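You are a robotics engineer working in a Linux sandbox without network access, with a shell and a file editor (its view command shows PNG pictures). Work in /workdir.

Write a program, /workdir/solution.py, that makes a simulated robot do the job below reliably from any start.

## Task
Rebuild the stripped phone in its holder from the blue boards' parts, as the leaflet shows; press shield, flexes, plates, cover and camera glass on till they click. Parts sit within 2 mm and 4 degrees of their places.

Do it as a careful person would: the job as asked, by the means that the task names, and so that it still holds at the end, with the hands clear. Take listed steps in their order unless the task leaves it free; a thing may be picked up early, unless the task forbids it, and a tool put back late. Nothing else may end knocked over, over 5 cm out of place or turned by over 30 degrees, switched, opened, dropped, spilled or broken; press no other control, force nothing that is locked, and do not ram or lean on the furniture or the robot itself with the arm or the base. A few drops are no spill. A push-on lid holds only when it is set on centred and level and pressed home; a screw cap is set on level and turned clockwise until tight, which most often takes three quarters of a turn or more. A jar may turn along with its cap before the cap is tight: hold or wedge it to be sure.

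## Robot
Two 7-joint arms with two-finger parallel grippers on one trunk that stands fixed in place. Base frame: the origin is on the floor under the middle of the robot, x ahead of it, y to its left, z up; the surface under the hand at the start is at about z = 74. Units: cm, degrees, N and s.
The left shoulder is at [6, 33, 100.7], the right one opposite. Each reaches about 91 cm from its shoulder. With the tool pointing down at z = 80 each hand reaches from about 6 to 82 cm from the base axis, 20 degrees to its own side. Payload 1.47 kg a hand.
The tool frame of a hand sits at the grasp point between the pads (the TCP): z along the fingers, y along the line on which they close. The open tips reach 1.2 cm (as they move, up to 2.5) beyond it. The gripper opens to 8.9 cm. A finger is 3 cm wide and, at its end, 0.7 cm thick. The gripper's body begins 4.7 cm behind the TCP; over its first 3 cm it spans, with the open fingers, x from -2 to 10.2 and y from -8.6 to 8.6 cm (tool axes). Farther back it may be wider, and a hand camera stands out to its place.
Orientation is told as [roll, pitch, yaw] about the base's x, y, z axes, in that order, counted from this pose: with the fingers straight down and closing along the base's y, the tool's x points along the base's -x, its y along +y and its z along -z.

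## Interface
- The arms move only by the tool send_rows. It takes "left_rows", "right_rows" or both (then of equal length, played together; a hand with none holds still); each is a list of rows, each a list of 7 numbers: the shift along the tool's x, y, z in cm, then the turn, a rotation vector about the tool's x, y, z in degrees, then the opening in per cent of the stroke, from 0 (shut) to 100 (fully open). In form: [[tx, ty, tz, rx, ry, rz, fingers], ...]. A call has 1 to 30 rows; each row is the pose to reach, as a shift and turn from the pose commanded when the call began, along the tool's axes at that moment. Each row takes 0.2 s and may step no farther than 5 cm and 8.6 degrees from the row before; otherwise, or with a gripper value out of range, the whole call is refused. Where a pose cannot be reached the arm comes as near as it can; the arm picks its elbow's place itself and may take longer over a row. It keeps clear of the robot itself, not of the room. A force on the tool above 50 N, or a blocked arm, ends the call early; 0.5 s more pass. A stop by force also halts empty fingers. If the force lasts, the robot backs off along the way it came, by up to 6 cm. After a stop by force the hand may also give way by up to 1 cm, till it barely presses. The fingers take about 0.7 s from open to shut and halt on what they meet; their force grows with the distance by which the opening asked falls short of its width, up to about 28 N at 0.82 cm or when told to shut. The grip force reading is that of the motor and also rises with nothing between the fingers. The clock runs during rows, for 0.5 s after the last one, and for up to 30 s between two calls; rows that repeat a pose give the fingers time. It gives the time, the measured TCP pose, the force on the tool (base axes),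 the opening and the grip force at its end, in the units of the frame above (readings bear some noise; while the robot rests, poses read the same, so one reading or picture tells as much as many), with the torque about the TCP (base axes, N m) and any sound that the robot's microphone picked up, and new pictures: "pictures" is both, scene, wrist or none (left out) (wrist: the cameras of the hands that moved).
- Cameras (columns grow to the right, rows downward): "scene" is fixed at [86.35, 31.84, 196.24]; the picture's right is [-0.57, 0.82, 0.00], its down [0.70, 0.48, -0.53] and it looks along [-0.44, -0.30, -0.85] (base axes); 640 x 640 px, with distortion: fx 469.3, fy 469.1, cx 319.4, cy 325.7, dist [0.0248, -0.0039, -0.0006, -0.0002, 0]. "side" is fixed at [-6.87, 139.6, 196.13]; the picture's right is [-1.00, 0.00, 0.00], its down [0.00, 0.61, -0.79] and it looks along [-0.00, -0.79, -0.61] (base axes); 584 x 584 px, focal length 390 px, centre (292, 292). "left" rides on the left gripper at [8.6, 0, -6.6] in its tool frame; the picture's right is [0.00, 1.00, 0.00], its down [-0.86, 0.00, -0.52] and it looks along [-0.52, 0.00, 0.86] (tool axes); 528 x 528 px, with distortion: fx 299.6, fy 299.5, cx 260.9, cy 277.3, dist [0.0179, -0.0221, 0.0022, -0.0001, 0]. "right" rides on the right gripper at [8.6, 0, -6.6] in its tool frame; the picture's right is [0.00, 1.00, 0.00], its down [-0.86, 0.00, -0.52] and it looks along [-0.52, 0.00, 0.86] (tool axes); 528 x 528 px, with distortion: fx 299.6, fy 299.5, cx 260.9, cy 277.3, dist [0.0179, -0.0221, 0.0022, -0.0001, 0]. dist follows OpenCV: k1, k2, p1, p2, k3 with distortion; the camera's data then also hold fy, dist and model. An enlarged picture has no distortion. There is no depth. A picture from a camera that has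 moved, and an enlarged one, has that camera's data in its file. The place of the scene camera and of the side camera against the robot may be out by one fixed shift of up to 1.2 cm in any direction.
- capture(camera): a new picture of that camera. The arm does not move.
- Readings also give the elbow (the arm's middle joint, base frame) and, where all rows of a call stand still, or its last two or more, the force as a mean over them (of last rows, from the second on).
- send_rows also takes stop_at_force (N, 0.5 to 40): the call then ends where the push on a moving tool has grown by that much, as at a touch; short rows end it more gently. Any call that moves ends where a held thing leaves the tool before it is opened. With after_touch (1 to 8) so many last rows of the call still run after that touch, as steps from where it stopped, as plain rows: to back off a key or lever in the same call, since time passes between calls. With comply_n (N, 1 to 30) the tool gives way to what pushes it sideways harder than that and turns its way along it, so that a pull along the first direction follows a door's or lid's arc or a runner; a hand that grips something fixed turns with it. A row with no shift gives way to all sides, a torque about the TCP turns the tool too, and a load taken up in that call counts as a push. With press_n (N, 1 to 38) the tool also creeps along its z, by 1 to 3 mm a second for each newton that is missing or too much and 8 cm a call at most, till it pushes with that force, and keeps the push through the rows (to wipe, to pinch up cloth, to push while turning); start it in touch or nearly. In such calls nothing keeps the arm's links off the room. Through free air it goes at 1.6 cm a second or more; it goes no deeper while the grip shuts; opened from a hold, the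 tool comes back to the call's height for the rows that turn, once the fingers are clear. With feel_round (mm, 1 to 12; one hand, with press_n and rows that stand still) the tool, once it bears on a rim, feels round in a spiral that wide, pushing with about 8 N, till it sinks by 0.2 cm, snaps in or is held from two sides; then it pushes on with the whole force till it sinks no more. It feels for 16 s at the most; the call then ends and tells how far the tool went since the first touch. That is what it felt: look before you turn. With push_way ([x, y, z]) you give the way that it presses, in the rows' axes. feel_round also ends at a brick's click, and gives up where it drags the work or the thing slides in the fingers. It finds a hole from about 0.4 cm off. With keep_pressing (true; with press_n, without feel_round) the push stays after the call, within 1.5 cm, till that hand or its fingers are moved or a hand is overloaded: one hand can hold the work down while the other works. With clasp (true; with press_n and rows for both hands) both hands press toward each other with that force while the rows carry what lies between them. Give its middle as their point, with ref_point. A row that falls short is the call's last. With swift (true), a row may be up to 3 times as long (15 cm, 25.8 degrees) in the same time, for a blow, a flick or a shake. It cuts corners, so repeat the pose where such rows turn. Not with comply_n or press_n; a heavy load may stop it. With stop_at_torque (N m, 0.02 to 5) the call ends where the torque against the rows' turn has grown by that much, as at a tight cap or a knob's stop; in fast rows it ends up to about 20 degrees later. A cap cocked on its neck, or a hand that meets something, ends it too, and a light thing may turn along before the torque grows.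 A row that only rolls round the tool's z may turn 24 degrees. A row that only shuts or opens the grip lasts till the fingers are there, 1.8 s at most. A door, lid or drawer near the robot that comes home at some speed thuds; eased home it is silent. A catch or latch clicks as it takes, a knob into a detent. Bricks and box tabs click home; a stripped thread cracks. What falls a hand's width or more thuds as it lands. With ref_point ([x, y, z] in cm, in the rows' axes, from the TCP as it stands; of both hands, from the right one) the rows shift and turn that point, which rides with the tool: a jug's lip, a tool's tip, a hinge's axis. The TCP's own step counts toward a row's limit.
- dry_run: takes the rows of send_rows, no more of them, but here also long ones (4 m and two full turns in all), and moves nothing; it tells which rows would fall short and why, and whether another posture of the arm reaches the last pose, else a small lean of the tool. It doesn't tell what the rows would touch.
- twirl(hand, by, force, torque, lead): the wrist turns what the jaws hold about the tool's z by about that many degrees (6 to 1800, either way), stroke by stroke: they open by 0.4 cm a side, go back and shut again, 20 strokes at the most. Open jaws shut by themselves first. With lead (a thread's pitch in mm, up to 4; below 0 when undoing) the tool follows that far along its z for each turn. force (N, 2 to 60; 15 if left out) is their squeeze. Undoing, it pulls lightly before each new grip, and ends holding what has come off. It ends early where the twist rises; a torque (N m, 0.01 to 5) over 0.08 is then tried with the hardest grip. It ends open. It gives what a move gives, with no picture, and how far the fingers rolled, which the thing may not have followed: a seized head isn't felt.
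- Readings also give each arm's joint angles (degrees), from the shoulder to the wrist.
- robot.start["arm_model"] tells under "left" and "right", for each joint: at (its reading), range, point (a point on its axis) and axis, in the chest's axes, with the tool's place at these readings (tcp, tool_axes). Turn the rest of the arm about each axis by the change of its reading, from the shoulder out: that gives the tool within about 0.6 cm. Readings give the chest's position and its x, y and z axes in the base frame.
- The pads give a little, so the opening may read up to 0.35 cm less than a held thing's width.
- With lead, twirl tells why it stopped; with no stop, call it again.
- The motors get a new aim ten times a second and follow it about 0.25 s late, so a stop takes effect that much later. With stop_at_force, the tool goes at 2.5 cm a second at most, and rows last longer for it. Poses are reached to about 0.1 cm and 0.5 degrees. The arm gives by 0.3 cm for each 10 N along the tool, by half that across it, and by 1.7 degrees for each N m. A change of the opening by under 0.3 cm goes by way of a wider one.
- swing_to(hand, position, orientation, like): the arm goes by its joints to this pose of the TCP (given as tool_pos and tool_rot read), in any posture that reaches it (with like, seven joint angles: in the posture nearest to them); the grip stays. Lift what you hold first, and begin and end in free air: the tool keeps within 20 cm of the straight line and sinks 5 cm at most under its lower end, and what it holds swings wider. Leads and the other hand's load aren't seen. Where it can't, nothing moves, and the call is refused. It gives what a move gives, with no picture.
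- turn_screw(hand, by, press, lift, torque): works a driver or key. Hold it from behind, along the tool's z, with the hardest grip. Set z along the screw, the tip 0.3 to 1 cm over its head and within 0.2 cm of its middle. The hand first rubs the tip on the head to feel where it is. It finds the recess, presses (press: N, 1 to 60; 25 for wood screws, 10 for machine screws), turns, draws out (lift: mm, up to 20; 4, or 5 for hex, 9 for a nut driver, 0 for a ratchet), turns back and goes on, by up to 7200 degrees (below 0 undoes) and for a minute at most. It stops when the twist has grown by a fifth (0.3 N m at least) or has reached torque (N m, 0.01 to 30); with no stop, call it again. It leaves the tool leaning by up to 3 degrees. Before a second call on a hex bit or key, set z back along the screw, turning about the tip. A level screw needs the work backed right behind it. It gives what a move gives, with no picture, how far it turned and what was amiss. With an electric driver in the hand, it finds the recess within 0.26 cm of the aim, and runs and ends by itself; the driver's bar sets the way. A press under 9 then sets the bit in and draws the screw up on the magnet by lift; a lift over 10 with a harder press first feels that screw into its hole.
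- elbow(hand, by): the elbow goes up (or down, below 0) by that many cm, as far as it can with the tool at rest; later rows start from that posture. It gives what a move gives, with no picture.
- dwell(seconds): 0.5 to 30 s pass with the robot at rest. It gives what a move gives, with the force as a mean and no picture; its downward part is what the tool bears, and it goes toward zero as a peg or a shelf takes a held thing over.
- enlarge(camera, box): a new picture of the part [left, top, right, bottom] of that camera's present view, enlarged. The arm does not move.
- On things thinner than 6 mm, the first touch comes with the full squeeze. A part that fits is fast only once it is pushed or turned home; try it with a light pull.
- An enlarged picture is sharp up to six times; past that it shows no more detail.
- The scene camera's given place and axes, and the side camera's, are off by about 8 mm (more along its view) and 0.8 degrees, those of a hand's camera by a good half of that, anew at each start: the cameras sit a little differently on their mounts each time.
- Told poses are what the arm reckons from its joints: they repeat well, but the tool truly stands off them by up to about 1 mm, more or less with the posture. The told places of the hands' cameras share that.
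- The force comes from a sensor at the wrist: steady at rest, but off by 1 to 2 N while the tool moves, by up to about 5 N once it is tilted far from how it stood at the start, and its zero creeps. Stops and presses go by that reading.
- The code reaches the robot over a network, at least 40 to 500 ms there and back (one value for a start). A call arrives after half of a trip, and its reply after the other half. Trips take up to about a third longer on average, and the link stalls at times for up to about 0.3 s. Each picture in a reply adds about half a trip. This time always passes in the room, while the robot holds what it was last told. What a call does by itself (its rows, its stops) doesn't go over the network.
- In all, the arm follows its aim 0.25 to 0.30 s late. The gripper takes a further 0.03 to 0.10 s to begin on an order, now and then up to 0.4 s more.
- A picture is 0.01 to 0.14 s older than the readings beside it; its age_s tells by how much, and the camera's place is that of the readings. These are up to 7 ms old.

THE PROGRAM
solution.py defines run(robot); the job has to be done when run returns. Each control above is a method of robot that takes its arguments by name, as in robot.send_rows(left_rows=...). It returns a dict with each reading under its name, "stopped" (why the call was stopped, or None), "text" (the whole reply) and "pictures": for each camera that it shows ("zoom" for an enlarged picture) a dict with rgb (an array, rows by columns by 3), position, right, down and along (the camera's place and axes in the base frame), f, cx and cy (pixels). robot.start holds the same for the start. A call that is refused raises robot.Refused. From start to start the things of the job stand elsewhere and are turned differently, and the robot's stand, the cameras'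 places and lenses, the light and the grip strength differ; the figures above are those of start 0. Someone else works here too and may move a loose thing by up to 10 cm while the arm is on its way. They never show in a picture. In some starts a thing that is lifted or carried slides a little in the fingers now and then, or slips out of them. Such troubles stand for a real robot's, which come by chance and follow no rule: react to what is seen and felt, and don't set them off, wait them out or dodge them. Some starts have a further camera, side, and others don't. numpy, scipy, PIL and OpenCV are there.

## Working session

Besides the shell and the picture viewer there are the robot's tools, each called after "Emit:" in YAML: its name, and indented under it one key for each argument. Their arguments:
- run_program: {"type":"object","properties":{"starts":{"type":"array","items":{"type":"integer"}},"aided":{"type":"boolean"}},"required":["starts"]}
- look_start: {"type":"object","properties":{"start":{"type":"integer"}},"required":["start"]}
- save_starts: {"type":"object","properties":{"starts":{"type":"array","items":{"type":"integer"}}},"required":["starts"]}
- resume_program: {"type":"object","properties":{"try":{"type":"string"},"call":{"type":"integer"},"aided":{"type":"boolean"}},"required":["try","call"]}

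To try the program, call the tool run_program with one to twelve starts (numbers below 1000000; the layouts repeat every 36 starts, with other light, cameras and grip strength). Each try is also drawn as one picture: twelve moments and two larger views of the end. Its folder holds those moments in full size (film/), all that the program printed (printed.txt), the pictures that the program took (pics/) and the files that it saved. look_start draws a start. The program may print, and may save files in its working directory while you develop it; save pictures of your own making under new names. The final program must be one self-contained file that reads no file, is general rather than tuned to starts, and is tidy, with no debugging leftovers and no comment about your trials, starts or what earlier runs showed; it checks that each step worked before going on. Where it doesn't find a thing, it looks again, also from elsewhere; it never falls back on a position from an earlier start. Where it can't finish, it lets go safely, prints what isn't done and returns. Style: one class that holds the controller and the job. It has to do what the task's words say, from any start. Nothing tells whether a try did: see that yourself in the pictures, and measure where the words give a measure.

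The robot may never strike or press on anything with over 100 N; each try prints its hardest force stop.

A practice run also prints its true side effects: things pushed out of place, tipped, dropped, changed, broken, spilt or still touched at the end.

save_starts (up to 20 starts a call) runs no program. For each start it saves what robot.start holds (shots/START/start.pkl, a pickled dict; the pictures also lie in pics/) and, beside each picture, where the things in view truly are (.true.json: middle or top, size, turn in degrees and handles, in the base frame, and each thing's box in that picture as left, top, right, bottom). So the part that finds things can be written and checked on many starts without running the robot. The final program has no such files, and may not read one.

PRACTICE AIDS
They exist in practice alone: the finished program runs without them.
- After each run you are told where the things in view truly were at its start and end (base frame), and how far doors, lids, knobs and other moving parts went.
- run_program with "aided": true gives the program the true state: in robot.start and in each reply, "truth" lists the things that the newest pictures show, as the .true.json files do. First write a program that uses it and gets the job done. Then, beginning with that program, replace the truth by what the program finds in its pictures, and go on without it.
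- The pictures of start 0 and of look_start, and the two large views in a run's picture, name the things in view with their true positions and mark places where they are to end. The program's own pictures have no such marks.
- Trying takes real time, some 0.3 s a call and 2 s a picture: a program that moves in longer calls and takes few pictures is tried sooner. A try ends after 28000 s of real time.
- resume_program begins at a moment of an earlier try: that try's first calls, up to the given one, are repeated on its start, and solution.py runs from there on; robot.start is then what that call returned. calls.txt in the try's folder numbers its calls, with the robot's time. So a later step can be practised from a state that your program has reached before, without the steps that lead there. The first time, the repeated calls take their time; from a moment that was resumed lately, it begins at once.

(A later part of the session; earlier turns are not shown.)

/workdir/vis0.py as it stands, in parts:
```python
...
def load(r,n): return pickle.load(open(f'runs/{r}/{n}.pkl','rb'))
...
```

```bash
cd /workdir && cat dev.py mk.py m1.py off.py mont.py
```

```text
# ---------------- debugging harness ----------------
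import pickle, base64, time, zlib
np.set_printoptions(suppress=True, linewidth=200, precision=3)
_fit = fit; _n = [0]; TAG = ['']
def overlay(shot, edges, pose, blocks):
    im = np.ascontiguousarray((shot.image ** 1.5 * 255).astype('u1')[..., ::-1])
    v = sight(shot, edges, pose, blocks)
    im = cv2.resize(im, None, fx=2, fy=2, interpolation=cv2.INTER_CUBIC)
    for p in v.pixels: cv2.circle(im, tuple(np.rint((p * 2 + .5) * 16).astype(int)), 20, (0, 0, 255), -1, cv2.LINE_AA, 4)
    return im
def fit(shots, edges, guess, reach, spread, blocks=()):
    pose, q = _fit(shots, edges, guess, reach, spread, blocks); _n[0] += 1
    name = f'f{_n[0]:03d}_{TAG[0]}'
    print(f'  fit {name} q={q:.2f} d={between(guess, pose)} at {pose[:3,3]} {yaw_of(pose):.2f}')
    cv2.imwrite(name + '.jpg', np.hstack([overlay(s, edges, pose, blocks) for s in shots]), [1, 88])
    ss = [{**vars(s), 'image': np.rint(s.image ** 2 * 255).astype('u1')} for s in shots]
    pickle.dump((ss, edges, guess, reach, spread, blocks, pose, q), open(name + '.pkl', 'wb'))
    return pose, q
USUAL = ('t:', 'left_', 'right_', 'chest', 'left joints allow', 'right joints allow', 'stopped in')
class Spy:
    def __init__(s, robot, n=0): s._r = robot; s.start = robot.start; s.Refused = robot.Refused; s.n = n
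    def __getattr__(s, k):
        f = getattr(s._r, k)
        def g(**kw):
            r = f(**kw); s.n += 1
            if k in ('capture', 'enlarge'): return r
            h = kw.get('hand') or ('left' if 'left_rows' in kw else 'right')
            o = Record(reading=r); T = PhoneBuilder.tool(o, h) @ corner(r[h + '_finger_gap'])
            e = between(level(T), T)[3:5]
            print(f"#{s.n} t{r['t']} {h[0]} tip {T[:3,3]} yaw {yaw_of(T):.1f} tilt {e.round(1)} gap {r[h+'_finger_gap']} {r[h+'_gripper_force']}N F {r[h+'_ft_force']}", str(r['stopped'] or '')[:75], *[l[:260] for l in r['text'].split('\n') if l and not l.startswith(USUAL)])
            return r
        return g
KEEP = ('aim', 'opening', 'mount', 'correction', 'phone', 'floor', 'board', 'fitted', 'active')
class Dev(PhoneBuilder):
    def __init__(s, robot):
        st = pickle.loads(zlib.decompress(base64.b64decode(STATE))) if STATE else None
        spy = Spy(robot, st['n'] if st else 0)
        if st: spy.start = {**robot.start, 'pictures': {h: {**p, 'rgb': np.zeros((528, 528, 3), 'u1')} for h, p in st['lens'].items()}}
        super().__init__(spy)
        if st:
            for k, v in st['vars'].items(): setattr(s, k, v)
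            for n, p in st['poses'].items(): s.parts[n].pose = p
    def save(s, name):
        st = dict(n=s.robot.n, vars={k: v for k, v in vars(s).items() if k not in ('robot', 'reading', 'parts')}, poses={n: p.pose for n, p in s.parts.items()},
                  lens={h: {k: v for k, v in s.robot.start['pictures'][h].items() if k != 'rgb'} for h in SIDE})
        pickle.dump(st, open(f'state_{s.robot.n:03d}.pkl', 'wb')); print(f'== {name}: state {s.robot.n} t={s.reading["t"]}')
    def fit_part(s, part):
        s.save(part.name); TAG[0] = part.name.replace(' ', '_'); return super().fit_part(part)
    def inspect(s, part, *a, **k):
        r = super().inspect(part, *a, **k); print('RESULT', part.name, r); return r
    def snap(s, hand, point, size, name):
        sh = s.look(hand, point, size); cv2.imwrite(name + '.png', (sh.image ** 1.5 * 255).astype('u1')[..., ::-1]); return sh
# python3 mk.py            -> final program
# python3 mk.py main.py [state.pkl] -> debug build with that run()
import sys,base64,zlib
s=open('core.py').read()
if len(sys.argv)>1:
    st=base64.b64encode(zlib.compress(open(sys.argv[2],'rb').read())).decode() if len(sys.argv)>2 else ''
    s+=f'\nSTATE={st!r}\n'+open('dev.py').read()+'\n'+open(sys.argv[1]).read()
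open('solution.py','w').write(s); compile(s,'solution.py','exec')
def run(robot):
    b=Dev(robot); b.prepare()
    for n in list(PARTS)[:5]: b.fit_part(b.parts[n])
    b.save('end')
# offline helpers
import sys,os,glob; sys.path.insert(0,'/workdir')
exec(open('/workdir/core.py').read()); STATE=''; exec(open('/workdir/dev.py').read())
def loadfit(pat):
    f=sorted(glob.glob('/workdir/runs/'+pat+'.pkl'))[0] if not os.path.exists(pat) else pat
    ss,*rest=pickle.load(open(f,'rb'))
    return ([Record(**{**s,'image':np.sqrt(s['image'].astype('f4')/255)}) for s in ss],*rest)
def oldshot(r,n,fix):
    p=pickle.load(open(f'/workdir/runs/{r}_start0/{n}.pkl','rb'))
    return Record(image=np.sqrt(p['rgb'].astype('f4')/255),blocks=[],camera=PhoneBuilder.camera_of(p)@frame(*fix),dist=p.get('dist',np.zeros(5)),focal=np.array([p['f'],p.get('fy',p['f'])]),centre=np.array([p['cx'],p['cy']]))
def rect(sh,pose,w,h,res,z=0):
    g=np.dstack(np.meshgrid(np.arange(-w/2,w/2,1/res),np.arange(h/2,-h/2,-1/res),[z])); return sample(sh.image,project(sh,apply(pose,g)))
def peaks(sh,pose,z,axis,span,at,half,thr=.012):
    s=np.arange(span[0],span[1],.004); t=np.linspace(at-half,at+half,15); g=np.zeros((15,len(s),3)); g[...,axis]=s; g[...,1-axis]=t[:,None]; g[...,2]=z
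    p=sample(sh.image,project(sh,apply(pose,g))).mean(0); d=gaussian_filter1d(p,1.5,axis=0,order=1)*2.5; m=np.linalg.norm(d,axis=1)
    return ' '.join(f'{s[i]:.3f}({np.sign(d[i].sum())*m[i]*100:+.0f})' for i in range(2,len(s)-2) if m[i]==m[max(i-3,0):i+4].max() and m[i]>thr)
SHORT=dict(zip(PARTS,'board dock front ear wide main motor jack speaker battery shield coil bflex long dplate bplate cover glass'.split()))
# python3 mont.py cols size files...
import sys,cv2,numpy as np,os
c,s=int(sys.argv[1]),int(sys.argv[2]); ims=[]
for f in [f for f in sys.argv[3:] if not f.endswith('.pkl')]:
    im=cv2.imread(f)
    for k in range(max(1,round(im.shape[1]/im.shape[0]))):
        w=im.shape[0]; a=cv2.resize(im[:,k*w:(k+1)*w] if im.shape[1]>=1.9*w else im,(s,s),interpolation=cv2.INTER_AREA); cv2.putText(a,os.path.basename(f)[:-4],(3,14),0,.5,(0,255,255),1); ims.append(a)
ims+=[ims[0]*0]*(-len(ims)%c)
cv2.imwrite('/workdir/tmp/a.png',np.vstack([np.hstack(ims[i:i+c]) for i in range(0,len(ims),c)]))
```

```bash
cd /workdir && sed -n 300,335p core.py; ls runs; ls runs/012_start0 | head -80; cat shots/0/pics/000_scene.true.json | python3 -c "
import json,sys
d=json.load(sys.stdin)
print(type(d))
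for t in (d if isinstance(d,list) else d.get('things',d)): print(t)
" | cut -c1-260
```

```text
        if not seen:
            return guess, 0.0
        slopes = np.vstack([view.slopes[:, free] for view in seen])
        strength = np.vstack([contrast(view, 12) for view in seen])
        offsets = np.arange(-24, 25) / 2
        peaks = (strength >= np.roll(strength, 1, 1)) & (strength > np.roll(strength, -1, 1)) & (abs(offsets) <= span)
        best = (peaks * strength * np.exp(-(offsets / span) ** 2)).argmax(1).clip(1, 47)
        before, peak, after = (strength[np.arange(len(best)), best + k] for k in (-1, 0, 1))
        gaps = offsets[best] + 0.25 * (before - after) / (before - 2 * peak + after - 1e-9)
        found = (abs(gaps) <= span + 0.5) & (peak > max(0.008, 3 * np.percentile(strength, 30)))
        gaps = np.where(found, gaps, 0)
        drift = between(guess, pose)[free]
        step = np.zeros(len(free))
        for _ in range(6):
            weights = found * peak / (peak + 0.03) / (1 + ((gaps - slopes @ step) / (0.25 * span)) ** 2)
            weights *= 150 * len(seen) / len(gaps)
            step = np.linalg.solve(slopes.T * weights @ slopes + np.diag(spread[free] ** -2),
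                                   slopes.T * weights @ gaps - drift / spread[free] ** 2)
        change = np.zeros(6)
        change[free] = step
        pose = pose @ frame(*change)
    return pose, float(np.mean(found & (abs(gaps - slopes @ step) < 1.5)))


def search(shots, edges, middle, span, yaws, scale):
    """Level poses within span of middle at which an edge model matches best, as (score, pose)."""
    ticks = np.arange(-span, span, 1 / scale)
    ground = np.dstack(np.meshgrid(ticks, ticks, [0.0])) + middle
    field, count = np.zeros(ground.shape[:2], complex), np.zeros(ground.shape[:2])
    for shot in shots:
        pixels = project(shot, ground)
        seen = in_view(shot, pixels) & ~hidden(ground, shot.camera[:3, 3], shot.blocks)
        blur = 0.5 * shot.focal[0] / (shot.camera[2, 3] - middle[2]) / scale
        image = sample(cv2.GaussianBlur(shot.image, (0, 0), blur), pixels)
        twice = ((cv2.Sobel(image, -1, 1, 0) + 1j * cv2.Sobel(image, -1, 0, 1)) ** 2).sum(2) / 64
        size = np.sqrt(abs(twice)) + 1e-9
003_start0
004_start0
005_start0
006_start0
007_start0
008_start0
009_start0
010_start0
011_start32
012_start0
013_start0
calls.txt
f001_.jpg
f001_.pkl
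f002_.jpg
f002_.pkl
f003_.jpg
f003_.pkl
f004_.jpg
f004_.pkl
f005_.jpg
f005_.pkl
f006_.jpg
f006_.pkl
f007_.jpg
f007_.pkl
f008_.jpg
f008_.pkl
f009_main_board.jpg
f009_main_board.pkl
f010_main_board.jpg
f010_main_board.pkl
f011_main_board.jpg
f011_main_board.pkl
f012_main_board.jpg
f012_main_board.pkl
f013_main_board.jpg
f013_main_board.pkl
f014_dock_board.jpg
f014_dock_board.pkl
f015_dock_board.jpg
f015_dock_board.pkl
f016_dock_board.jpg
f016_dock_board.pkl
f017_dock_board.jpg
f017_dock_board.pkl
f018_dock_board.jpg
f018_dock_board.pkl
f019_front_camera.jpg
f019_front_camera.pkl
f020_front_camera.jpg
f020_front_camera.pkl
f021_front_camera.jpg
f021_front_camera.pkl
f022_front_camera.jpg
f022_front_camera.pkl
f023_front_camera.jpg
f023_front_camera.pkl
f024_ear_speaker.jpg
f024_ear_speaker.pkl
f025_ear_speaker.jpg
f025_ear_speaker.pkl
f026_ear_speaker.jpg
f026_ear_speaker.pkl
f027_ear_speaker.jpg
f027_ear_speaker.pkl
f028_ear_speaker.jpg
f028_ear_speaker.pkl
f029_wide_camera.jpg
f029_wide_camera.pkl
f030_wide_camera.jpg
f030_wide_camera.pkl
f031_wide_camera.jpg
f031_wide_camera.pkl
f032_wide_camera.jpg
f032_wide_camera.pkl
f033_wide_camera.jpg
f033_wide_camera.pkl
film
film.png
pics
printed.txt
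solution.py
state_018.pkl
state_037.pkl
state_057.pkl
state_077.pkl
state_096.pkl
state_115.pkl
<class 'dict'>
{'name': 'green main board', 'centre': [60.7, 19.8, 75.5], 'size': [2.7, 3.6, 0.3], 'yaw': -83.0, 'tilt': 0, 'foot_top_z': [75.3, 75.6], 'box': [332, 481, 348, 499]}
{'name': 'blue dock board', 'centre': [62.3, -21.3, 75.5], 'size': [2.3, 1.6, 0.5], 'yaw': -78.0, 'tilt': 0, 'foot_top_z': [75.3, 75.8], 'box': [206, 402, 216, 410]}
{'name': 'ear speaker', 'centre': [53.1, 20.0, 75.5], 'size': [0.9, 1.5, 0.5], 'yaw': -83.0, 'tilt': 0, 'foot_top_z': [75.3, 75.8], 'box': [354, 462, 360, 468]}
{'name': 'front camera', 'centre': [53.6, 15.9, 75.6], 'size': [0.9, 0.9, 0.5], 'yaw': -83.0, 'tilt': 0, 'foot_top_z': [75.3, 75.8]}
{'name': 'main camera', 'centre': [54.1, 11.7, 75.7], 'size': [1.3, 1.3, 0.8], 'yaw': -83.0, 'tilt': 0, 'foot_top_z': [75.3, 76.1], 'box': [324, 446, 331, 454]}
{'name': 'wide camera', 'centre': [58.0, 12.2, 75.7], 'size': [1.1, 1.1, 0.8], 'yaw': -83.0, 'tilt': 0, 'foot_top_z': [75.3, 76.1], 'box': [318, 460, 323, 466]}
{'name': 'speaker box', 'centre': [63.4, -26.6, 75.6], 'size': [2.3, 1.3, 0.5], 'yaw': -78.0, 'tilt': 0, 'foot_top_z': [75.3, 75.8], 'box': [189, 395, 199, 402]}
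{'name': 'coin motor', 'centre': [64.2, -30.9, 75.5], 'size': [1.0, 1.0, 0.4], 'yaw': -78.0, 'tilt': 0, 'foot_top_z': [75.3, 75.7]}
{'name': 'headphone jack', 'centre': [65.1, -34.8, 75.6], 'size': [1.1, 0.9, 0.5], 'yaw': -78.0, 'tilt': 0, 'foot_top_z': [75.3, 75.8]}
{'name': 'slim battery', 'centre': [68.4, -21.4, 75.5], 'size': [6.0, 4.6, 0.5], 'yaw': -78.0, 'tilt': 0, 'foot_top_z': [75.3, 75.8], 'box': [181, 412, 209, 435]}
{'name': 'charging coil', 'centre': [69.8, -31.5, 75.4], 'size': [3.4, 2.3, 0.1], 'yaw': -78.0, 'tilt': 0, 'foot_top_z': [75.3, 75.4], 'box': [157, 401, 172, 413]}
{'name': 'chip shield', 'centre': [62.2, 13.9, 75.3], 'size': [1.5, 1.9, 0.3], 'yaw': -83.0, 'tilt': 0, 'foot_top_z': [75.1, 75.4], 'box': [313, 476, 321, 486]}
{'name': 'long flex', 'centre': [74.2, -21.4, 75.2], 'size': [7.8, 0.8, 0.4], 'yaw': -78.0, 'tilt': 0, 'foot_top_z': [75.0, 75.4], 'box': [166, 434, 194, 448]}
{'name': 'battery flex', 'centre': [74.8, -31.1, 75.2], 'size': [2.2, 0.8, 0.4], 'yaw': -78.0, 'tilt': 0, 'foot_top_z': [75.0, 75.4], 'box': [147, 420, 156, 426]}
{'name': 'board cover plate', 'centre': [67.7, 19.8, 75.4], 'size': [4.1, 3.9, 0.2], 'yaw': -83.0, 'tilt': 0, 'foot_top_z': [75.3, 75.5], 'box': [313, 503, 334, 526]}
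{'name': 'dock cover plate', 'centre': [69.4, 14.2, 75.4], 'size': [2.4, 5.3, 0.2], 'yaw': -83.0, 'tilt': 0, 'foot_top_z': [75.3, 75.5], 'box': [291, 494, 310, 519]}
```

```bash
cd /workdir && grep -v '^  fit' runs/012_start0/printed.txt | sed -n 1,45p | cut -c1-220; ls runs/007* runs/006* runs/008* | head -80
```

```text
#1 t4.5 l tip [59.463 18.047 95.919] yaw -90.0 tilt [-14.2  -0.1] gap 8.88 0.1N F [0.7, -0.2, 1.3] 
#2 t5.6 l tip [59.892 18.05  95.146] yaw -89.9 tilt [-14.2  -0. ] gap 6.0 0.1N F [0.9, -0.4, 0.9]  left joints allow a turn about the tool's z of: [200.0, -140.0]
#5 t11.6 r tip [ 59.456 -18.029  95.888] yaw -89.8 tilt [-14.1   0.1] gap 8.88 0.1N F [-0.4, -0.3, 0.1] 
#6 t12.9 r tip [ 59.887 -17.987  95.146] yaw -89.8 tilt [-14.1   0.1] gap 6.0 0.0N F [-0.3, -0.3, 0.2]  right joints allow a turn about the tool's z of: [140.0, -200.0]
#9 t16.3 l tip [51.947 29.946 90.046] yaw -90.0 tilt [-14.1  -0.1] gap 6.0 0.0N F [1.2, -0.5, 0.7]  left joints allow a turn about the tool's z of: [230.0, -220.0]
#10 t18.5 r tip [74.044 -2.336 77.632] yaw -90.2 tilt [-0.2 -0.1] gap 1.0 0.1N F [-0.4, 0.0, 0.0]  right joints allow a turn about the tool's z of: [180.0, -270.0]
#12 t21.4 r tip [74.149 -2.376 75.673] yaw -90.2 tilt [-0.1 -0.1] gap 1.0 0.1N F [-0.1, -0.1, 0.2] stopped in row 8 (right hand): the force on the tool changed by as much as was asked; the commanded pose now lies on the 
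#13 t22.5 r tip [74.084 -2.339 77.637] yaw -89.7 tilt [0.2 0.1] gap 1.0 0.0N F [-0.3, -0.1, 0.1]  right joints allow a turn about the tool's z of: [180.0, -270.0]
#14 t25.0 r tip [ 51.96  -30.046  89.808] yaw -89.4 tilt [-13.8   0.1] gap 1.0 0.0N F [-0.1, -0.1, 0.0]  right joints allow a turn about the tool's z of: [220.0, -230.0]
#15 t28.1 l tip [74.069 -2.469 77.571] yaw -89.9 tilt [-0.3 -0. ] gap 1.0 0.1N F [1.7, -0.4, 1.2]  left joints allow a turn about the tool's z of: [260.0, -170.0]
#17 t30.9 l tip [74.154 -2.458 75.692] yaw -89.8 tilt [-0.2 -0. ] gap 1.0 0.0N F [2.0, -0.1, 2.0] stopped in row 8 (left hand): the force on the tool changed by as much as was asked; the commanded pose now lies on the ro
#18 t32.0 l tip [74.154 -2.388 77.722] yaw -90.4 tilt [-0.2 -0.1] gap 1.0 0.1N F [2.2, -0.1, 1.9]  left joints allow a turn about the tool's z of: [260.0, -170.0]
== main board: state 18 t=32.0
#19 t34.7 l tip [61.117 19.811 77.334] yaw -83.3 tilt [ 0.1 -0.1] gap 3.52 0.0N F [2.0, -0.2, 1.3]  left joints allow a turn about the tool's z of: [360.0, -30.0]
#21 t35.9 l tip [61.097 19.811 76.964] yaw -83.3 tilt [ 0.1 -0.1] gap 3.52 0.0N F [1.7, -0.3, 1.5]  left joints allow a turn about the tool's z of: [360.0, -30.0]
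#22 t38.4 l tip [61.157 19.811 74.504] yaw -83.3 tilt [ 0.1 -0.1] gap 3.52 0.4N F [1.4, 0.1, 1.8] stopped in row 9 (left hand): the force on the tool changed by as much as was asked; the commanded pose now lies on the ro
#23 t39.7 l tip [60.995 19.789 75.332] yaw -83.4 tilt [-0.1  0.3] gap 3.52 0.0N F [1.9, -0.1, 1.1]  left joints allow a turn about the tool's z of: [360.0, -30.0]
#24 t40.8 l tip [61.03  19.784 75.296] yaw -83.4 tilt [-0.1  0.3] gap 2.68 7.4N F [1.8, 0.0, 1.0]  left joints allow a turn about the tool's z of: [360.0, -30.0]
#25 t42.3 l tip [61.06  19.744 77.126] yaw -83.4 tilt [-0.1  0.3] gap 2.68 7.1N F [1.6, -0.1, 1.0]  left joints allow a turn about the tool's z of: [360.0, -40.0]
#26 t45.2 l tip [74.007  2.254 76.654] yaw -90.3 tilt [-0.3  0.1] gap 2.68 6.4N F [1.7, -0.4, 1.4]  left joints allow a turn about the tool's z of: [270.0, -180.0]
#28 t46.6 l tip [74.017  2.269 75.934] yaw -90.7 tilt [-0.3  0.1] gap 2.68 6.7N F [1.7, -0.4, 1.3]  left joints allow a turn about the tool's z of: [270.0, -180.0]
#29 t47.8 l tip [74.097  2.351 75.939] yaw -90.8 tilt [0.1 0.4] gap 2.68 7.2N F [1.9, -0.3, 0.8]  left joints allow a turn about the tool's z of: [270.0, -180.0]
#30 t48.8 l tip [74.206  2.289 76.069] yaw -90.2 tilt [0.1 0.4] gap 2.68 6.7N F [1.8, 0.2, 1.0]  left joints allow a turn about the tool's z of: [270.0, -180.0]
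#31 t50.0 l tip [74.047  2.324 76.014] yaw -90.3 tilt [-0.3  0.1] gap 2.68 6.3N F [2.0, -0.4, 1.0]  left joints allow a turn about the tool's z of: [270.0, -180.0]
#32 t51.1 l tip [74.117  2.329 76.034] yaw -90.7 tilt [-0.3  0.1] gap 2.68 6.8N F [1.7, -0.4, 1.2]  left joints allow a turn about the tool's z of: [270.0, -180.0]
#33 t52.2 l tip [74.117  2.221 75.969] yaw -90.8 tilt [0.1 0.4] gap 2.68 6.5N F [1.8, -0.2, 1.2]  left joints allow a turn about the tool's z of: [270.0, -180.0]
#34 t53.1 l tip [74.057  2.315 75.834] yaw -90.2 tilt [-0.3  0.1] gap 2.68 6.9N F [1.6, -0.1, 2.1]  left joints allow a turn about the tool's z of: [270.0, -180.0]
#35 t54.5 l tip [74.08   2.351 75.82 ] yaw -90.2 tilt [-0.3  0.1] gap 2.88 0.4N F [0.9, -0.5, 1.7]  left joints allow a turn about the tool's z of: [270.0, -180.0]
#36 t55.8 l tip [73.973  2.375 77.478] yaw -90.2 tilt [-0.3  0.1] gap 4.88 0.1N F [1.7, 0.1, 1.4]  left joints allow a turn about the tool's z of: [270.0, -180.0]
RESULT main board [ 0.004 -0.013  0.043 -0.     0.001 -0.01 ]
== dock board: state 37 t=55.8
#38 t59.5 l tip [51.968 29.874 90.056] yaw -89.7 tilt [-14.1   0.1] gap 4.88 0.1N F [1.2, -0.1, 0.8]  left joints allow a turn about the tool's z of: [230.0, -220.0]
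#39 t61.9 r tip [ 62.206 -21.281  77.297] yaw -77.7 tilt [ 0.3 -0.2] gap 3.12 0.0N F [0.1, 0.0, -0.2]  right joints allow a turn about the tool's z of: [300.0, -300.0]
#41 t63.2 r tip [ 62.196 -21.291  76.947] yaw -77.7 tilt [ 0.3 -0.2] gap 3.12 0.0N F [-0.3, -0.2, -0.2]  right joints allow a turn about the tool's z of: [300.0, -300.0]
#42 t65.5 r tip [ 62.176 -21.331  74.517] yaw -77.7 tilt [ 0.3 -0.2] gap 3.12 0.1N F [0.0, -0.2, 0.4] stopped in row 8 (right hand): the force on the tool changed by as much as was asked; the commanded pose now lies on t
#43 t66.8 r tip [ 62.281 -21.249  75.331] yaw -78.2 tilt [-0.2  0.1] gap 3.12 0.0N F [0.2, -0.1, -0.2]  right joints allow a turn about the tool's z of: [300.0, -300.0]
#44 t68.0 r tip [ 62.305 -21.244  75.316] yaw -78.2 tilt [-0.2  0.1] gap 2.28 6.7N F [-0.1, -0.2, -0.2]  right joints allow a turn about the tool's z of: [300.0, -300.0]
#45 t69.5 r tip [ 62.25  -21.305  77.115] yaw -78.2 tilt [-0.3  0.1] gap 2.28 6.7N F [-0.3, -0.2, -0.1]  right joints allow a turn about the tool's z of: [300.0, -300.0]
#46 t72.2 r tip [74.516 -6.688 76.612] yaw -90.2 tilt [-0.5  0.3] gap 2.28 7.1N F [-0.1, -0.1, -0.2]  right joints allow a turn about the tool's z of: [190.0, -270.0]
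#48 t73.7 r tip [74.625 -6.752 76.022] yaw -89.1 tilt [-0.5  0.4] gap 2.28 6.8N F [-0.2, -0.2, -0.3]  right joints allow a turn about the tool's z of: [190.0, -270.0]
#49 t74.8 r tip [74.58  -6.703 76.116] yaw -89.2 tilt [-0.2 -0.1] gap 2.28 6.8N F [-0.3, 0.0, 0.2]  right joints allow a turn about the tool's z of: [190.0, -270.0]
#50 t76.0 r tip [74.605 -6.819 76.027] yaw -89.7 tilt [-0.1 -0.1] gap 2.28 6.3N F [0.0, -0.1, 0.1]  right joints allow a turn about the tool's z of: [190.0, -270.0]
#51 t77.1 r tip [74.59  -6.693 76.016] yaw -89.2 tilt [-0.2 -0.1] gap 2.28 6.7N F [-0.4, -0.4, -0.5]  right joints allow a turn about the tool's z of: [200.0, -270.0]
#52 t78.2 r tip [74.53  -6.773 76.046] yaw -89.2 tilt [-0.2 -0.1] gap 2.28 6.6N F [0.0, 0.0, -0.2]  right joints allow a turn about the tool's z of: [200.0, -270.0]
#53 t79.3 r tip [74.675 -6.783 76.125] yaw -89.2 tilt [-0.3  0.4] gap 2.28 6.0N F [-0.1, 0.0, -0.2]  right joints allow a turn about the tool's z of: [200.0, -270.0]
runs/006_start0:
battery_from_dock.pkl
battery_from_speaker.pkl
battery_top.pkl
battery_topz.pkl
bflex_from_coil.pkl
bflex_top.pkl
bflex_topz.pkl
board_from_ear.pkl
board_from_front.pkl
board_top.pkl
board_topz.pkl
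bplate_from_board.pkl
bplate_from_shield.pkl
bplate_top.pkl
bplate_topz.pkl
calls.txt
coil_from_jack.pkl
coil_from_motor.pkl
coil_from_speaker.pkl
coil_top.pkl
coil_topz.pkl
cover_from_long.pkl
cover_top.pkl
cover_topz.pkl
dock_top.pkl
dock_topz.pkl
dplate_from_bplate.pkl
dplate_from_shield.pkl
dplate_top.pkl
dplate_topz.pkl
ear_top.pkl
ear_topz.pkl
film
film.png
front_from_ear.pkl
front_top.pkl
front_topz.pkl
glass_from_bplate.pkl
glass_from_dplate.pkl
glass_top.pkl
glass_topz.pkl
jack_from_motor.pkl
jack_from_speaker.pkl
jack_top.pkl
jack_topz.pkl
long_from_battery.pkl
long_top.pkl
long_topz.pkl
main_from_ear.pkl
main_from_front.pkl
main_top.pkl
main_topz.pkl
motor_from_speaker.pkl
motor_top.pkl
motor_topz.pkl
phone0.pkl
phone0_0.pkl
phone0_1.pkl
phone0_2.pkl
phone0_all.pkl
phone1.pkl
phone1_0.pkl
phone1_1.pkl
phone1_2.pkl
phone1_all.pkl
phone2.pkl
phone2_0.pkl
phone2_1.pkl
phone2_2.pkl
phone2_all.pkl
phone3.pkl
phone3_0.pkl
phone3_1.pkl
phone3_2.pkl
phone3_all.pkl
pics
printed.txt
shield_from_board.pkl
shield_from_front.pkl
```

```bash
cd /workdir && ls runs/007_start0 runs/008_start0 | tr '\n' ' '; python3 - <<'E'
import pickle,cv2,numpy as np
names=[('007','board_topz'),('006','dock_topz'),('007','front_topz'),('007','ear_topz'),('007','wide_topz'),('007','main_topz'),('006','motor_topz'),('006','jack_topz'),('006','speaker_topz'),('006','battery_topz'),('007','shield_topz'),('006','coil_topz'),('006','bflex_topz'),('006','long_topz'),('007','dplate_topz'),('007','bplate_topz'),('006','cover_topz'),('007','glass_topz')]
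import os
ims=[]
for r,n in names:
    f=f'runs/{r}_start0/{n}.pkl'
    if not os.path.exists(f): print('no',f); continue
    p=pickle.load(open(f,'rb')); a=cv2.resize(p['rgb'][...,::-1],(300,300),interpolation=cv2.INTER_AREA).copy(); cv2.putText(a,n,(3,14),0,.5,(0,255,255),1); ims.append(a)
ims+=[ims[0]*0]*(-len(ims)%6)
cv2.imwrite('tmp/a.png',np.vstack([np.hstack(ims[i:i+6]) for i in range(0,len(ims),6)]))
E
```

```text
runs/007_start0: board_from_ear.pkl board_from_front.pkl board_top.pkl board_topz.pkl bplate_from_board.pkl bplate_from_shield.pkl bplate_top.pkl bplate_topz.pkl calls.txt dplate_from_bplate.pkl dplate_from_shield.pkl dplate_top.pkl dplate_topz.pkl ear_top.pkl ear_topz.pkl film film.png front_from_ear.pkl front_top.pkl front_topz.pkl glass_from_bplate.pkl glass_from_dplate.pkl glass_top.pkl glass_topz.pkl main_from_ear.pkl main_from_front.pkl main_top.pkl main_topz.pkl pics printed.txt shield_from_board.pkl shield_from_front.pkl shield_from_main.pkl shield_from_wide.pkl shield_top.pkl shield_topz.pkl solution.py wide_from_ear.pkl wide_from_front.pkl wide_from_main.pkl wide_top.pkl wide_topz.pkl  runs/008_start0: battery_ob.pkl battery_obz.pkl bflex_ob.pkl bflex_obz.pkl board_ob.pkl board_obz.pkl bplate_ob.pkl bplate_obz.pkl calls.txt coil_ob.pkl coil_obz.pkl cover_ob.pkl cover_obz.pkl dock_ob.pkl dock_obz.pkl dplate_ob.pkl dplate_obz.pkl ear_ob.pkl ear_obz.pkl film film.png front_ob.pkl front_obz.pkl glass_ob.pkl glass_obz.pkl jack_ob.pkl jack_obz.pkl long_ob.pkl long_obz.pkl main_ob.pkl main_obz.pkl motor_ob.pkl motor_obz.pkl ph0_ob.pkl ph0_obz.pkl ph1_ob.pkl ph1_obz.pkl ph2_ob.pkl ph2_obz.pkl pics printed.txt shield_ob.pkl shield_obz.pkl solution.py speaker_ob.pkl speaker_obz.pkl wide_ob.pkl wide_obz.pkl 
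```

View /workdir/tmp/a.png

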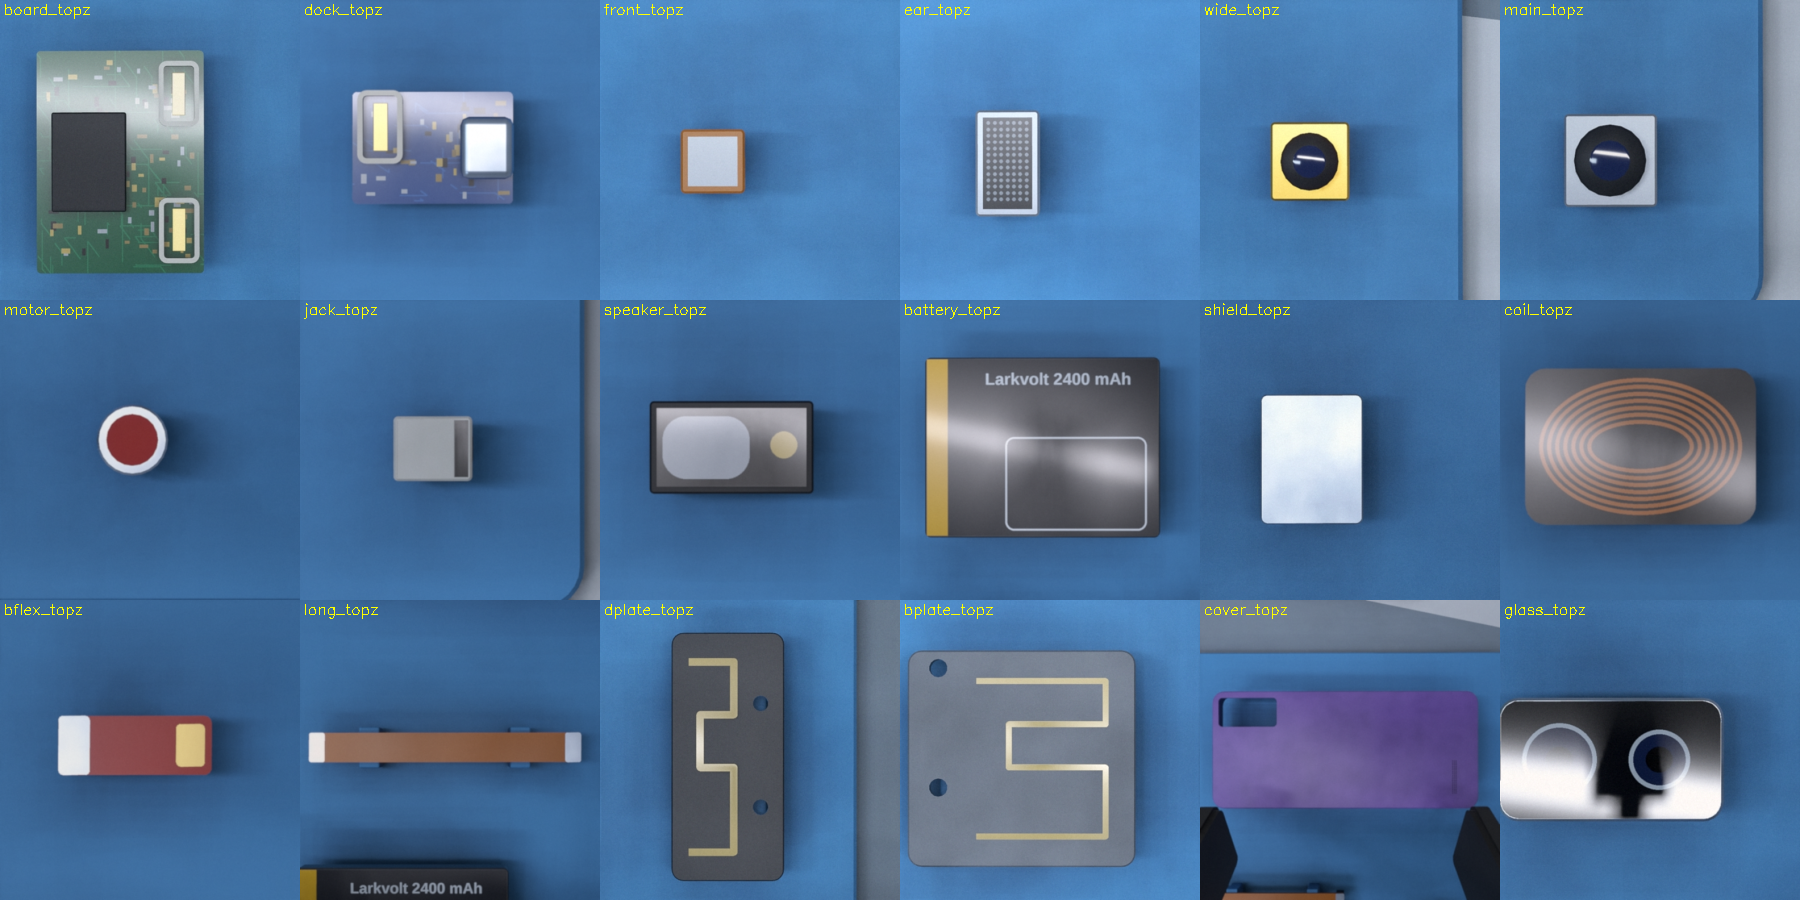

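```bash
cd /workdir && python3 - <<'E'
import pickle,cv2,numpy as np,os
names=[('008',n+'_obz') for n in 'board dock shield bflex long dplate bplate cover glass ph0 ph1 ph2'.split()]
ims=[]
for r,n in names:
    f=f'runs/{r}_start0/{n}.pkl'
    p=pickle.load(open(f,'rb')); a=cv2.resize(p['rgb'][...,::-1],(440,440),interpolation=cv2.INTER_AREA).copy(); cv2.putText(a,n,(3,14),0,.5,(0,255,255),1); ims.append(a)
cv2.imwrite('tmp/a.png',np.vstack([np.hstack(ims[i:i+4]) for i in range(0,len(ims),4)]))
E
```

```text
(no output)
```

View /workdir/tmp/a.png

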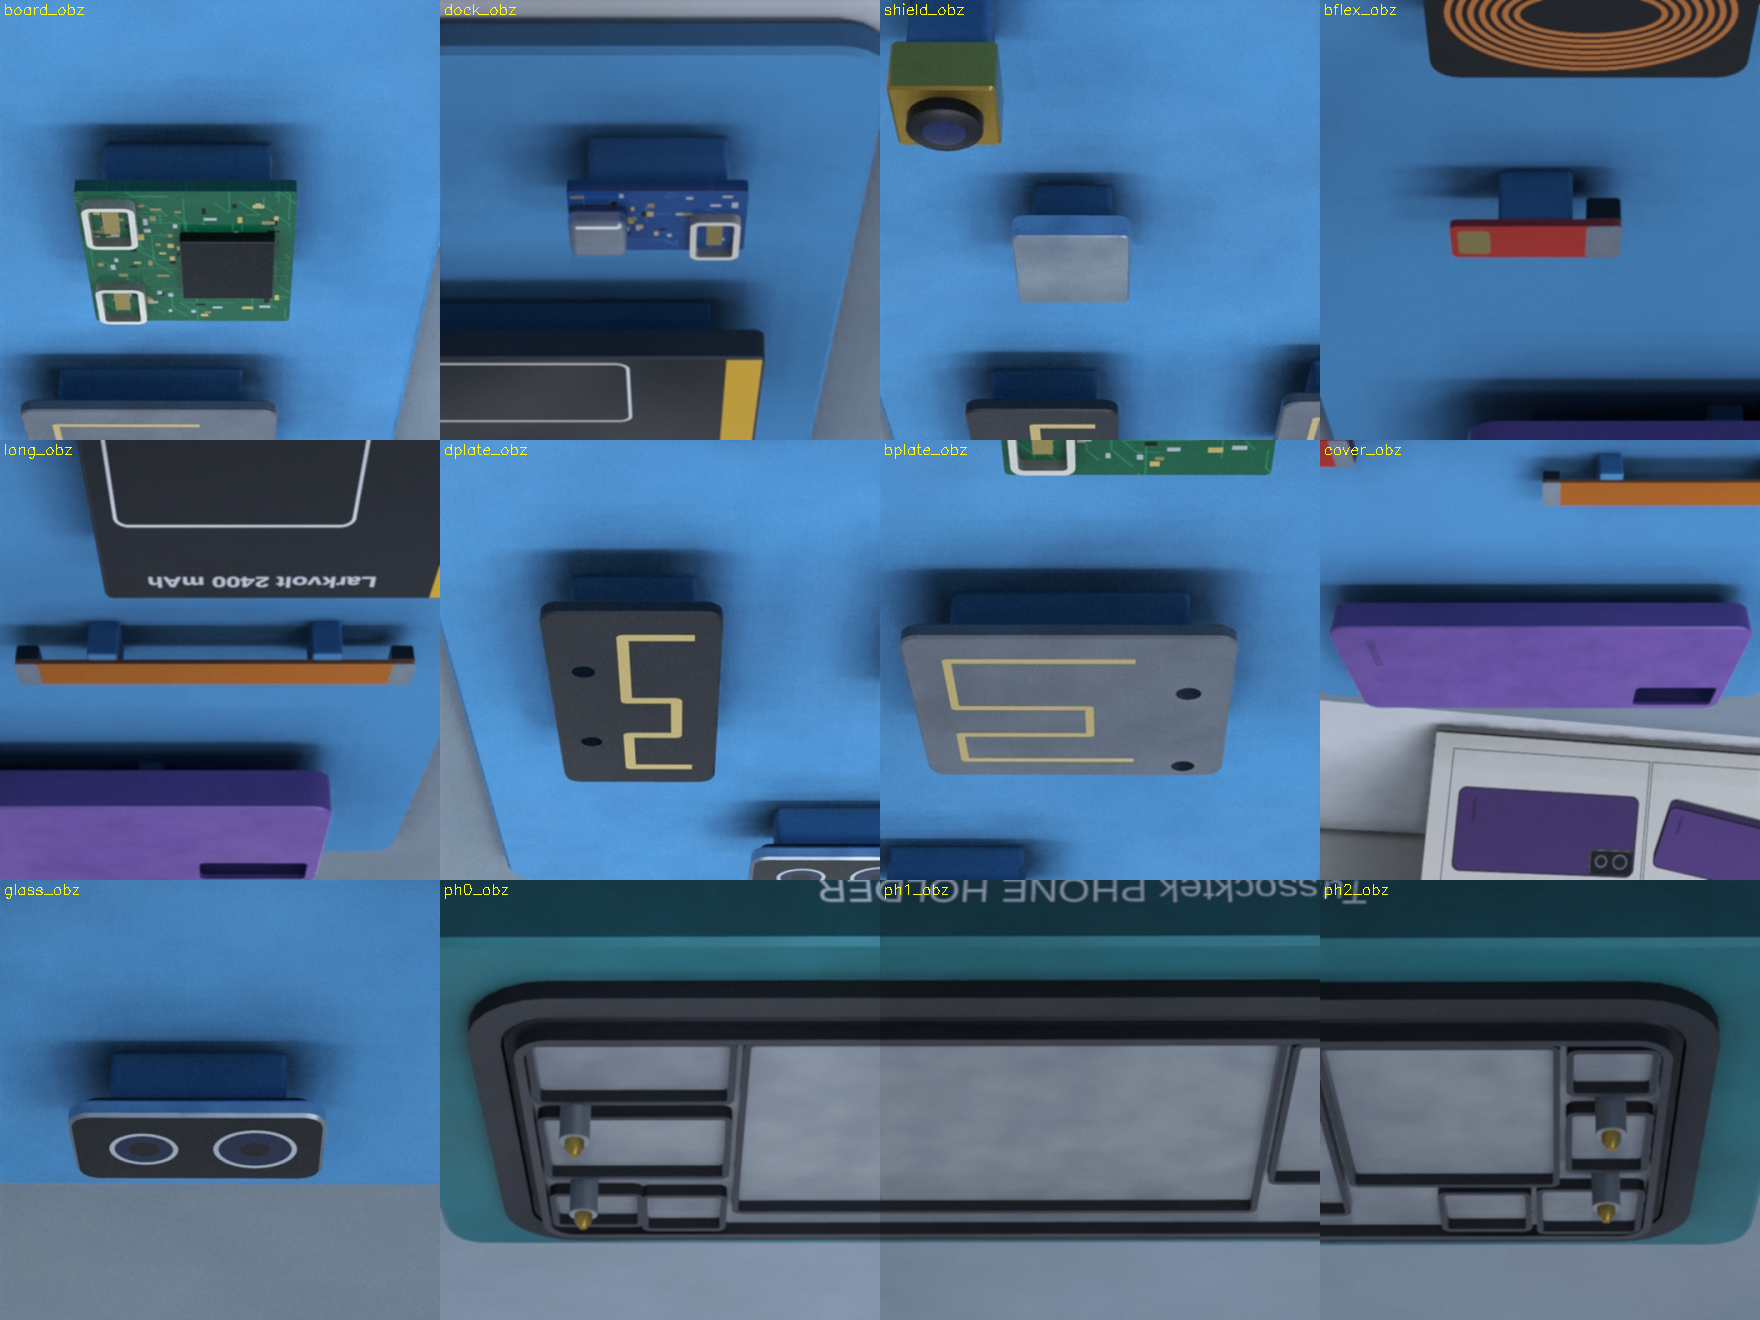

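```bash
cd /workdir && cat m2.py; ls runs/013_start0 | tr '\n' ' '; grep '^  fit' runs/012_start0/printed.txt | cut -c1-170; python3 -c "
import json
d=json.load(open('shots/0/pics/000_scene.true.json'))
print(d.keys())
for t in d['things'][16:]: print(t)
for k in d:
    if k!='things': print(k,d[k])
" | cut -c1-400
```

```text
def run(robot):
    b=PhoneBuilder(robot); h='right'
    T0=tool_for(frame(72,0,80,rz=-90),1); b.swing(h,frame(z=12)@T0); b.move(h,(T0,1,4))
    def W(d):
        T=T0.copy(); T[:3,3]+=d[:3]; T[:3,:3]=frame(0,0,0,*d[3:])[:3,:3]@T0[:3,:3]; return T
    def go(tag,*ds):
        b.move(h,*[(W(np.array(d,float)),1,5) for d in ds]); T=b.tool(h)
        r=np.r_[T[:3,3]-T0[:3,3],Rotation.from_matrix(T[:3,:3]@T0[:3,:3].T).as_rotvec(degrees=True)]
        print(tag,np.array(ds[-1],float).round(2),'->',r.round(2),b.reading[h+'_joint angles'])
    e=np.eye(6); big=np.array([0,0,.6,1.5,1.5,1.5])
    go('0',0*big)
    for k in (5,3,4):
        for s in (.2,.4,.6,.8,1.0,1.2): go('ramp',s*e[k])
        go('reset',big,0*big)
    for s in (.04,.08,.12,.16,.2): go('x',s*e[0])
    rng=np.random.default_rng(0)
    for tag,j in (('z.2',.2*e[2]),('z.5',.5*e[2]),('z1',1*e[2]),('big',big),('mid',big*.6)):
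        for i in range(8):
            d=rng.uniform(-1,1,6)*[.1,.1,.05,.4,.4,.4]; go(tag,d+j,d)
calls.txt film film.png pics printed.txt solution.py   fit f001_ q=0.89 d=[-0.382  0.243 -0.293  0.01   0.03   0.021] at [ 63.836  18.299 108.066] -89.93
  fit f002_ q=0.95 d=[ 0.061 -0.026  0.     0.     0.     0.835] at [64.981 17.186 74.5  ] -83.16
  fit f003_ q=0.98 d=[-0.037 -0.007  0.     0.     0.    -0.061] at [74.493 -1.63  75.65 ] -90.06
  fit f004_ q=0.99 d=[-0.215 -0.065 -0.438  0.015  0.027 -0.099] at [ 64.166 -17.8   108.269] -89.73
  fit f005_ q=0.93 d=[-0.115  0.029  0.     0.     0.    -0.186] at [ 74.754 -25.381  74.5  ] -78.19
  fit f006_ q=0.98 d=[ 0.069  0.072  0.     0.     0.    -0.   ] at [74.405 -1.569 75.65 ] -90.00
  fit f007_ q=1.00 d=[-0.065  0.039 -0.038 -0.11  -0.197  0.017] at [74.444 -1.504 75.612] -89.98
  fit f008_ q=1.00 d=[-0.08  -0.023 -0.032 -0.194 -0.244 -0.051] at [74.47  -1.55  75.618] -90.11
  fit f009_main_board q=0.99 d=[-0.033  0.002  0.     0.     0.    -0.09 ] at [60.65  19.722 75.3  ] -83.25
  fit f010_main_board q=0.95 d=[-0.004 -0.025  0.     0.    -0.     0.198] at [73.597  2.243 76.663] -89.90
  fit f011_main_board q=1.00 d=[ 0.004  0.03   0.062  0.     0.003 -0.006] at [74.5   -1.553 75.68 ] -90.12
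  fit f012_main_board q=0.97 d=[-0.019 -0.012  0.042 -0.    -0.    -0.055] at [73.697  2.317 75.708] -90.17
  fit f013_main_board q=0.82 d=[-0.023 -0.002 -0.001  0.    -0.001 -0.045] at [74.499 -1.531 75.679] -90.16
  fit f014_dock_board q=0.71 d=[ 0.03  -0.004  0.     0.     0.     0.129] at [ 62.247 -21.286  75.3  ] -78.06
  fit f015_dock_board q=0.76 d=[-0.037 -0.022  0.    -0.     0.    -0.583] at [74.428 -6.68  76.614] -90.63
  fit f016_dock_board q=0.77 d=[-0.008  0.033 -0.024 -0.001  0.     0.266] at [74.477 -1.497 75.588] -89.72
  fit f017_dock_board q=0.81 d=[-0.028 -0.046  0.089 -0.     0.    -0.486] at [74.457 -6.718 75.695] -90.20
  fit f018_dock_board q=0.70 d=[-0.028 -0.037 -0.012 -0.    -0.    -0.053] at [74.44  -1.469 75.576] -89.77
  fit f019_front_camera q=0.97 d=[-0.026 -0.004  0.     0.     0.    -0.051] at [53.556 15.843 75.3  ] -83.22
  fit f020_front_camera q=0.97 d=[ 0.002 -0.003  0.     0.     0.    -0.412] at [72.497  4.445 76.612] -90.73
  fit f021_front_camera q=0.78 d=[-0.027  0.004 -0.019 -0.001 -0.002  0.121] at [74.503 -1.504 75.66 ] -90.04
  fit f022_front_camera q=0.77 d=[ 0.005  0.016  0.136  0.     0.    -0.067] at [72.473  4.443 75.777] -90.11
  fit f023_front_camera q=0.68 d=[ 0.068  0.019  0.039 -0.001  0.002  0.041] at [74.522 -1.572 75.699] -90.00
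  fit f024_ear_speaker q=0.50 d=[-0.002  0.006  0.     0.     0.    -0.052] at [53.068 19.991 75.3  ] -83.22
  fit f025_ear_speaker q=0.47 d=[-0.     0.097  0.    -0.     0.    -3.842] at [74.374  4.304 76.686] -94.13
  fit f026_ear_speaker q=0.75 d=[-0.058 -0.044 -0.013 -0.    -0.001 -0.091] at [74.478 -1.514 75.686] -90.09
  fit f027_ear_speaker q=1.00 d=[ 0.024 -0.089 -0.377 -0.     0.     0.418] at [74.197  4.411 75.285] -89.67
  fit f028_ear_speaker q=0.81 d=[ 0.05  -0.056  0.003  0.    -0.     0.227] at [74.421 -1.564 75.69 ] -89.86
  fit f029_wide_camera q=1.00 d=[-0.031  0.026  0.     0.     0.    -0.067] at [57.957 12.146 75.3  ] -83.23
  fit f030_wide_camera q=1.00 d=[ 0.045 -0.025  0.    -0.     0.     0.693] at [76.284  2.515 76.721] -89.18
  fit f031_wide_camera q=0.86 d=[ 0.038  0.055  0.015  0.     0.    -0.048] at [74.477 -1.602 75.704] -89.91
  fit f032_wide_camera q=0.96 d=[-0.117 -0.029 -0.34   0.     0.     0.024] at [76.39   2.766 75.339] -89.89
  fit f033_wide_camera q=0.78 d=[-0.071  0.038  0.02   0.     0.001  0.352] at [74.514 -1.531 75.724] -89.56
dict_keys(['time_s', 'things'])
time_s 0.0
```

```bash
cd /workdir && python3 mont.py 3 620 runs/012_start0/f007_.jpg runs/012_start0/f008_.jpg runs/012_start0/f011*.jpg runs/012_start0/f013*.jpg runs/012_start0/f031*.jpg runs/012_start0/f033*.jpg
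```

```text
(no output)
```

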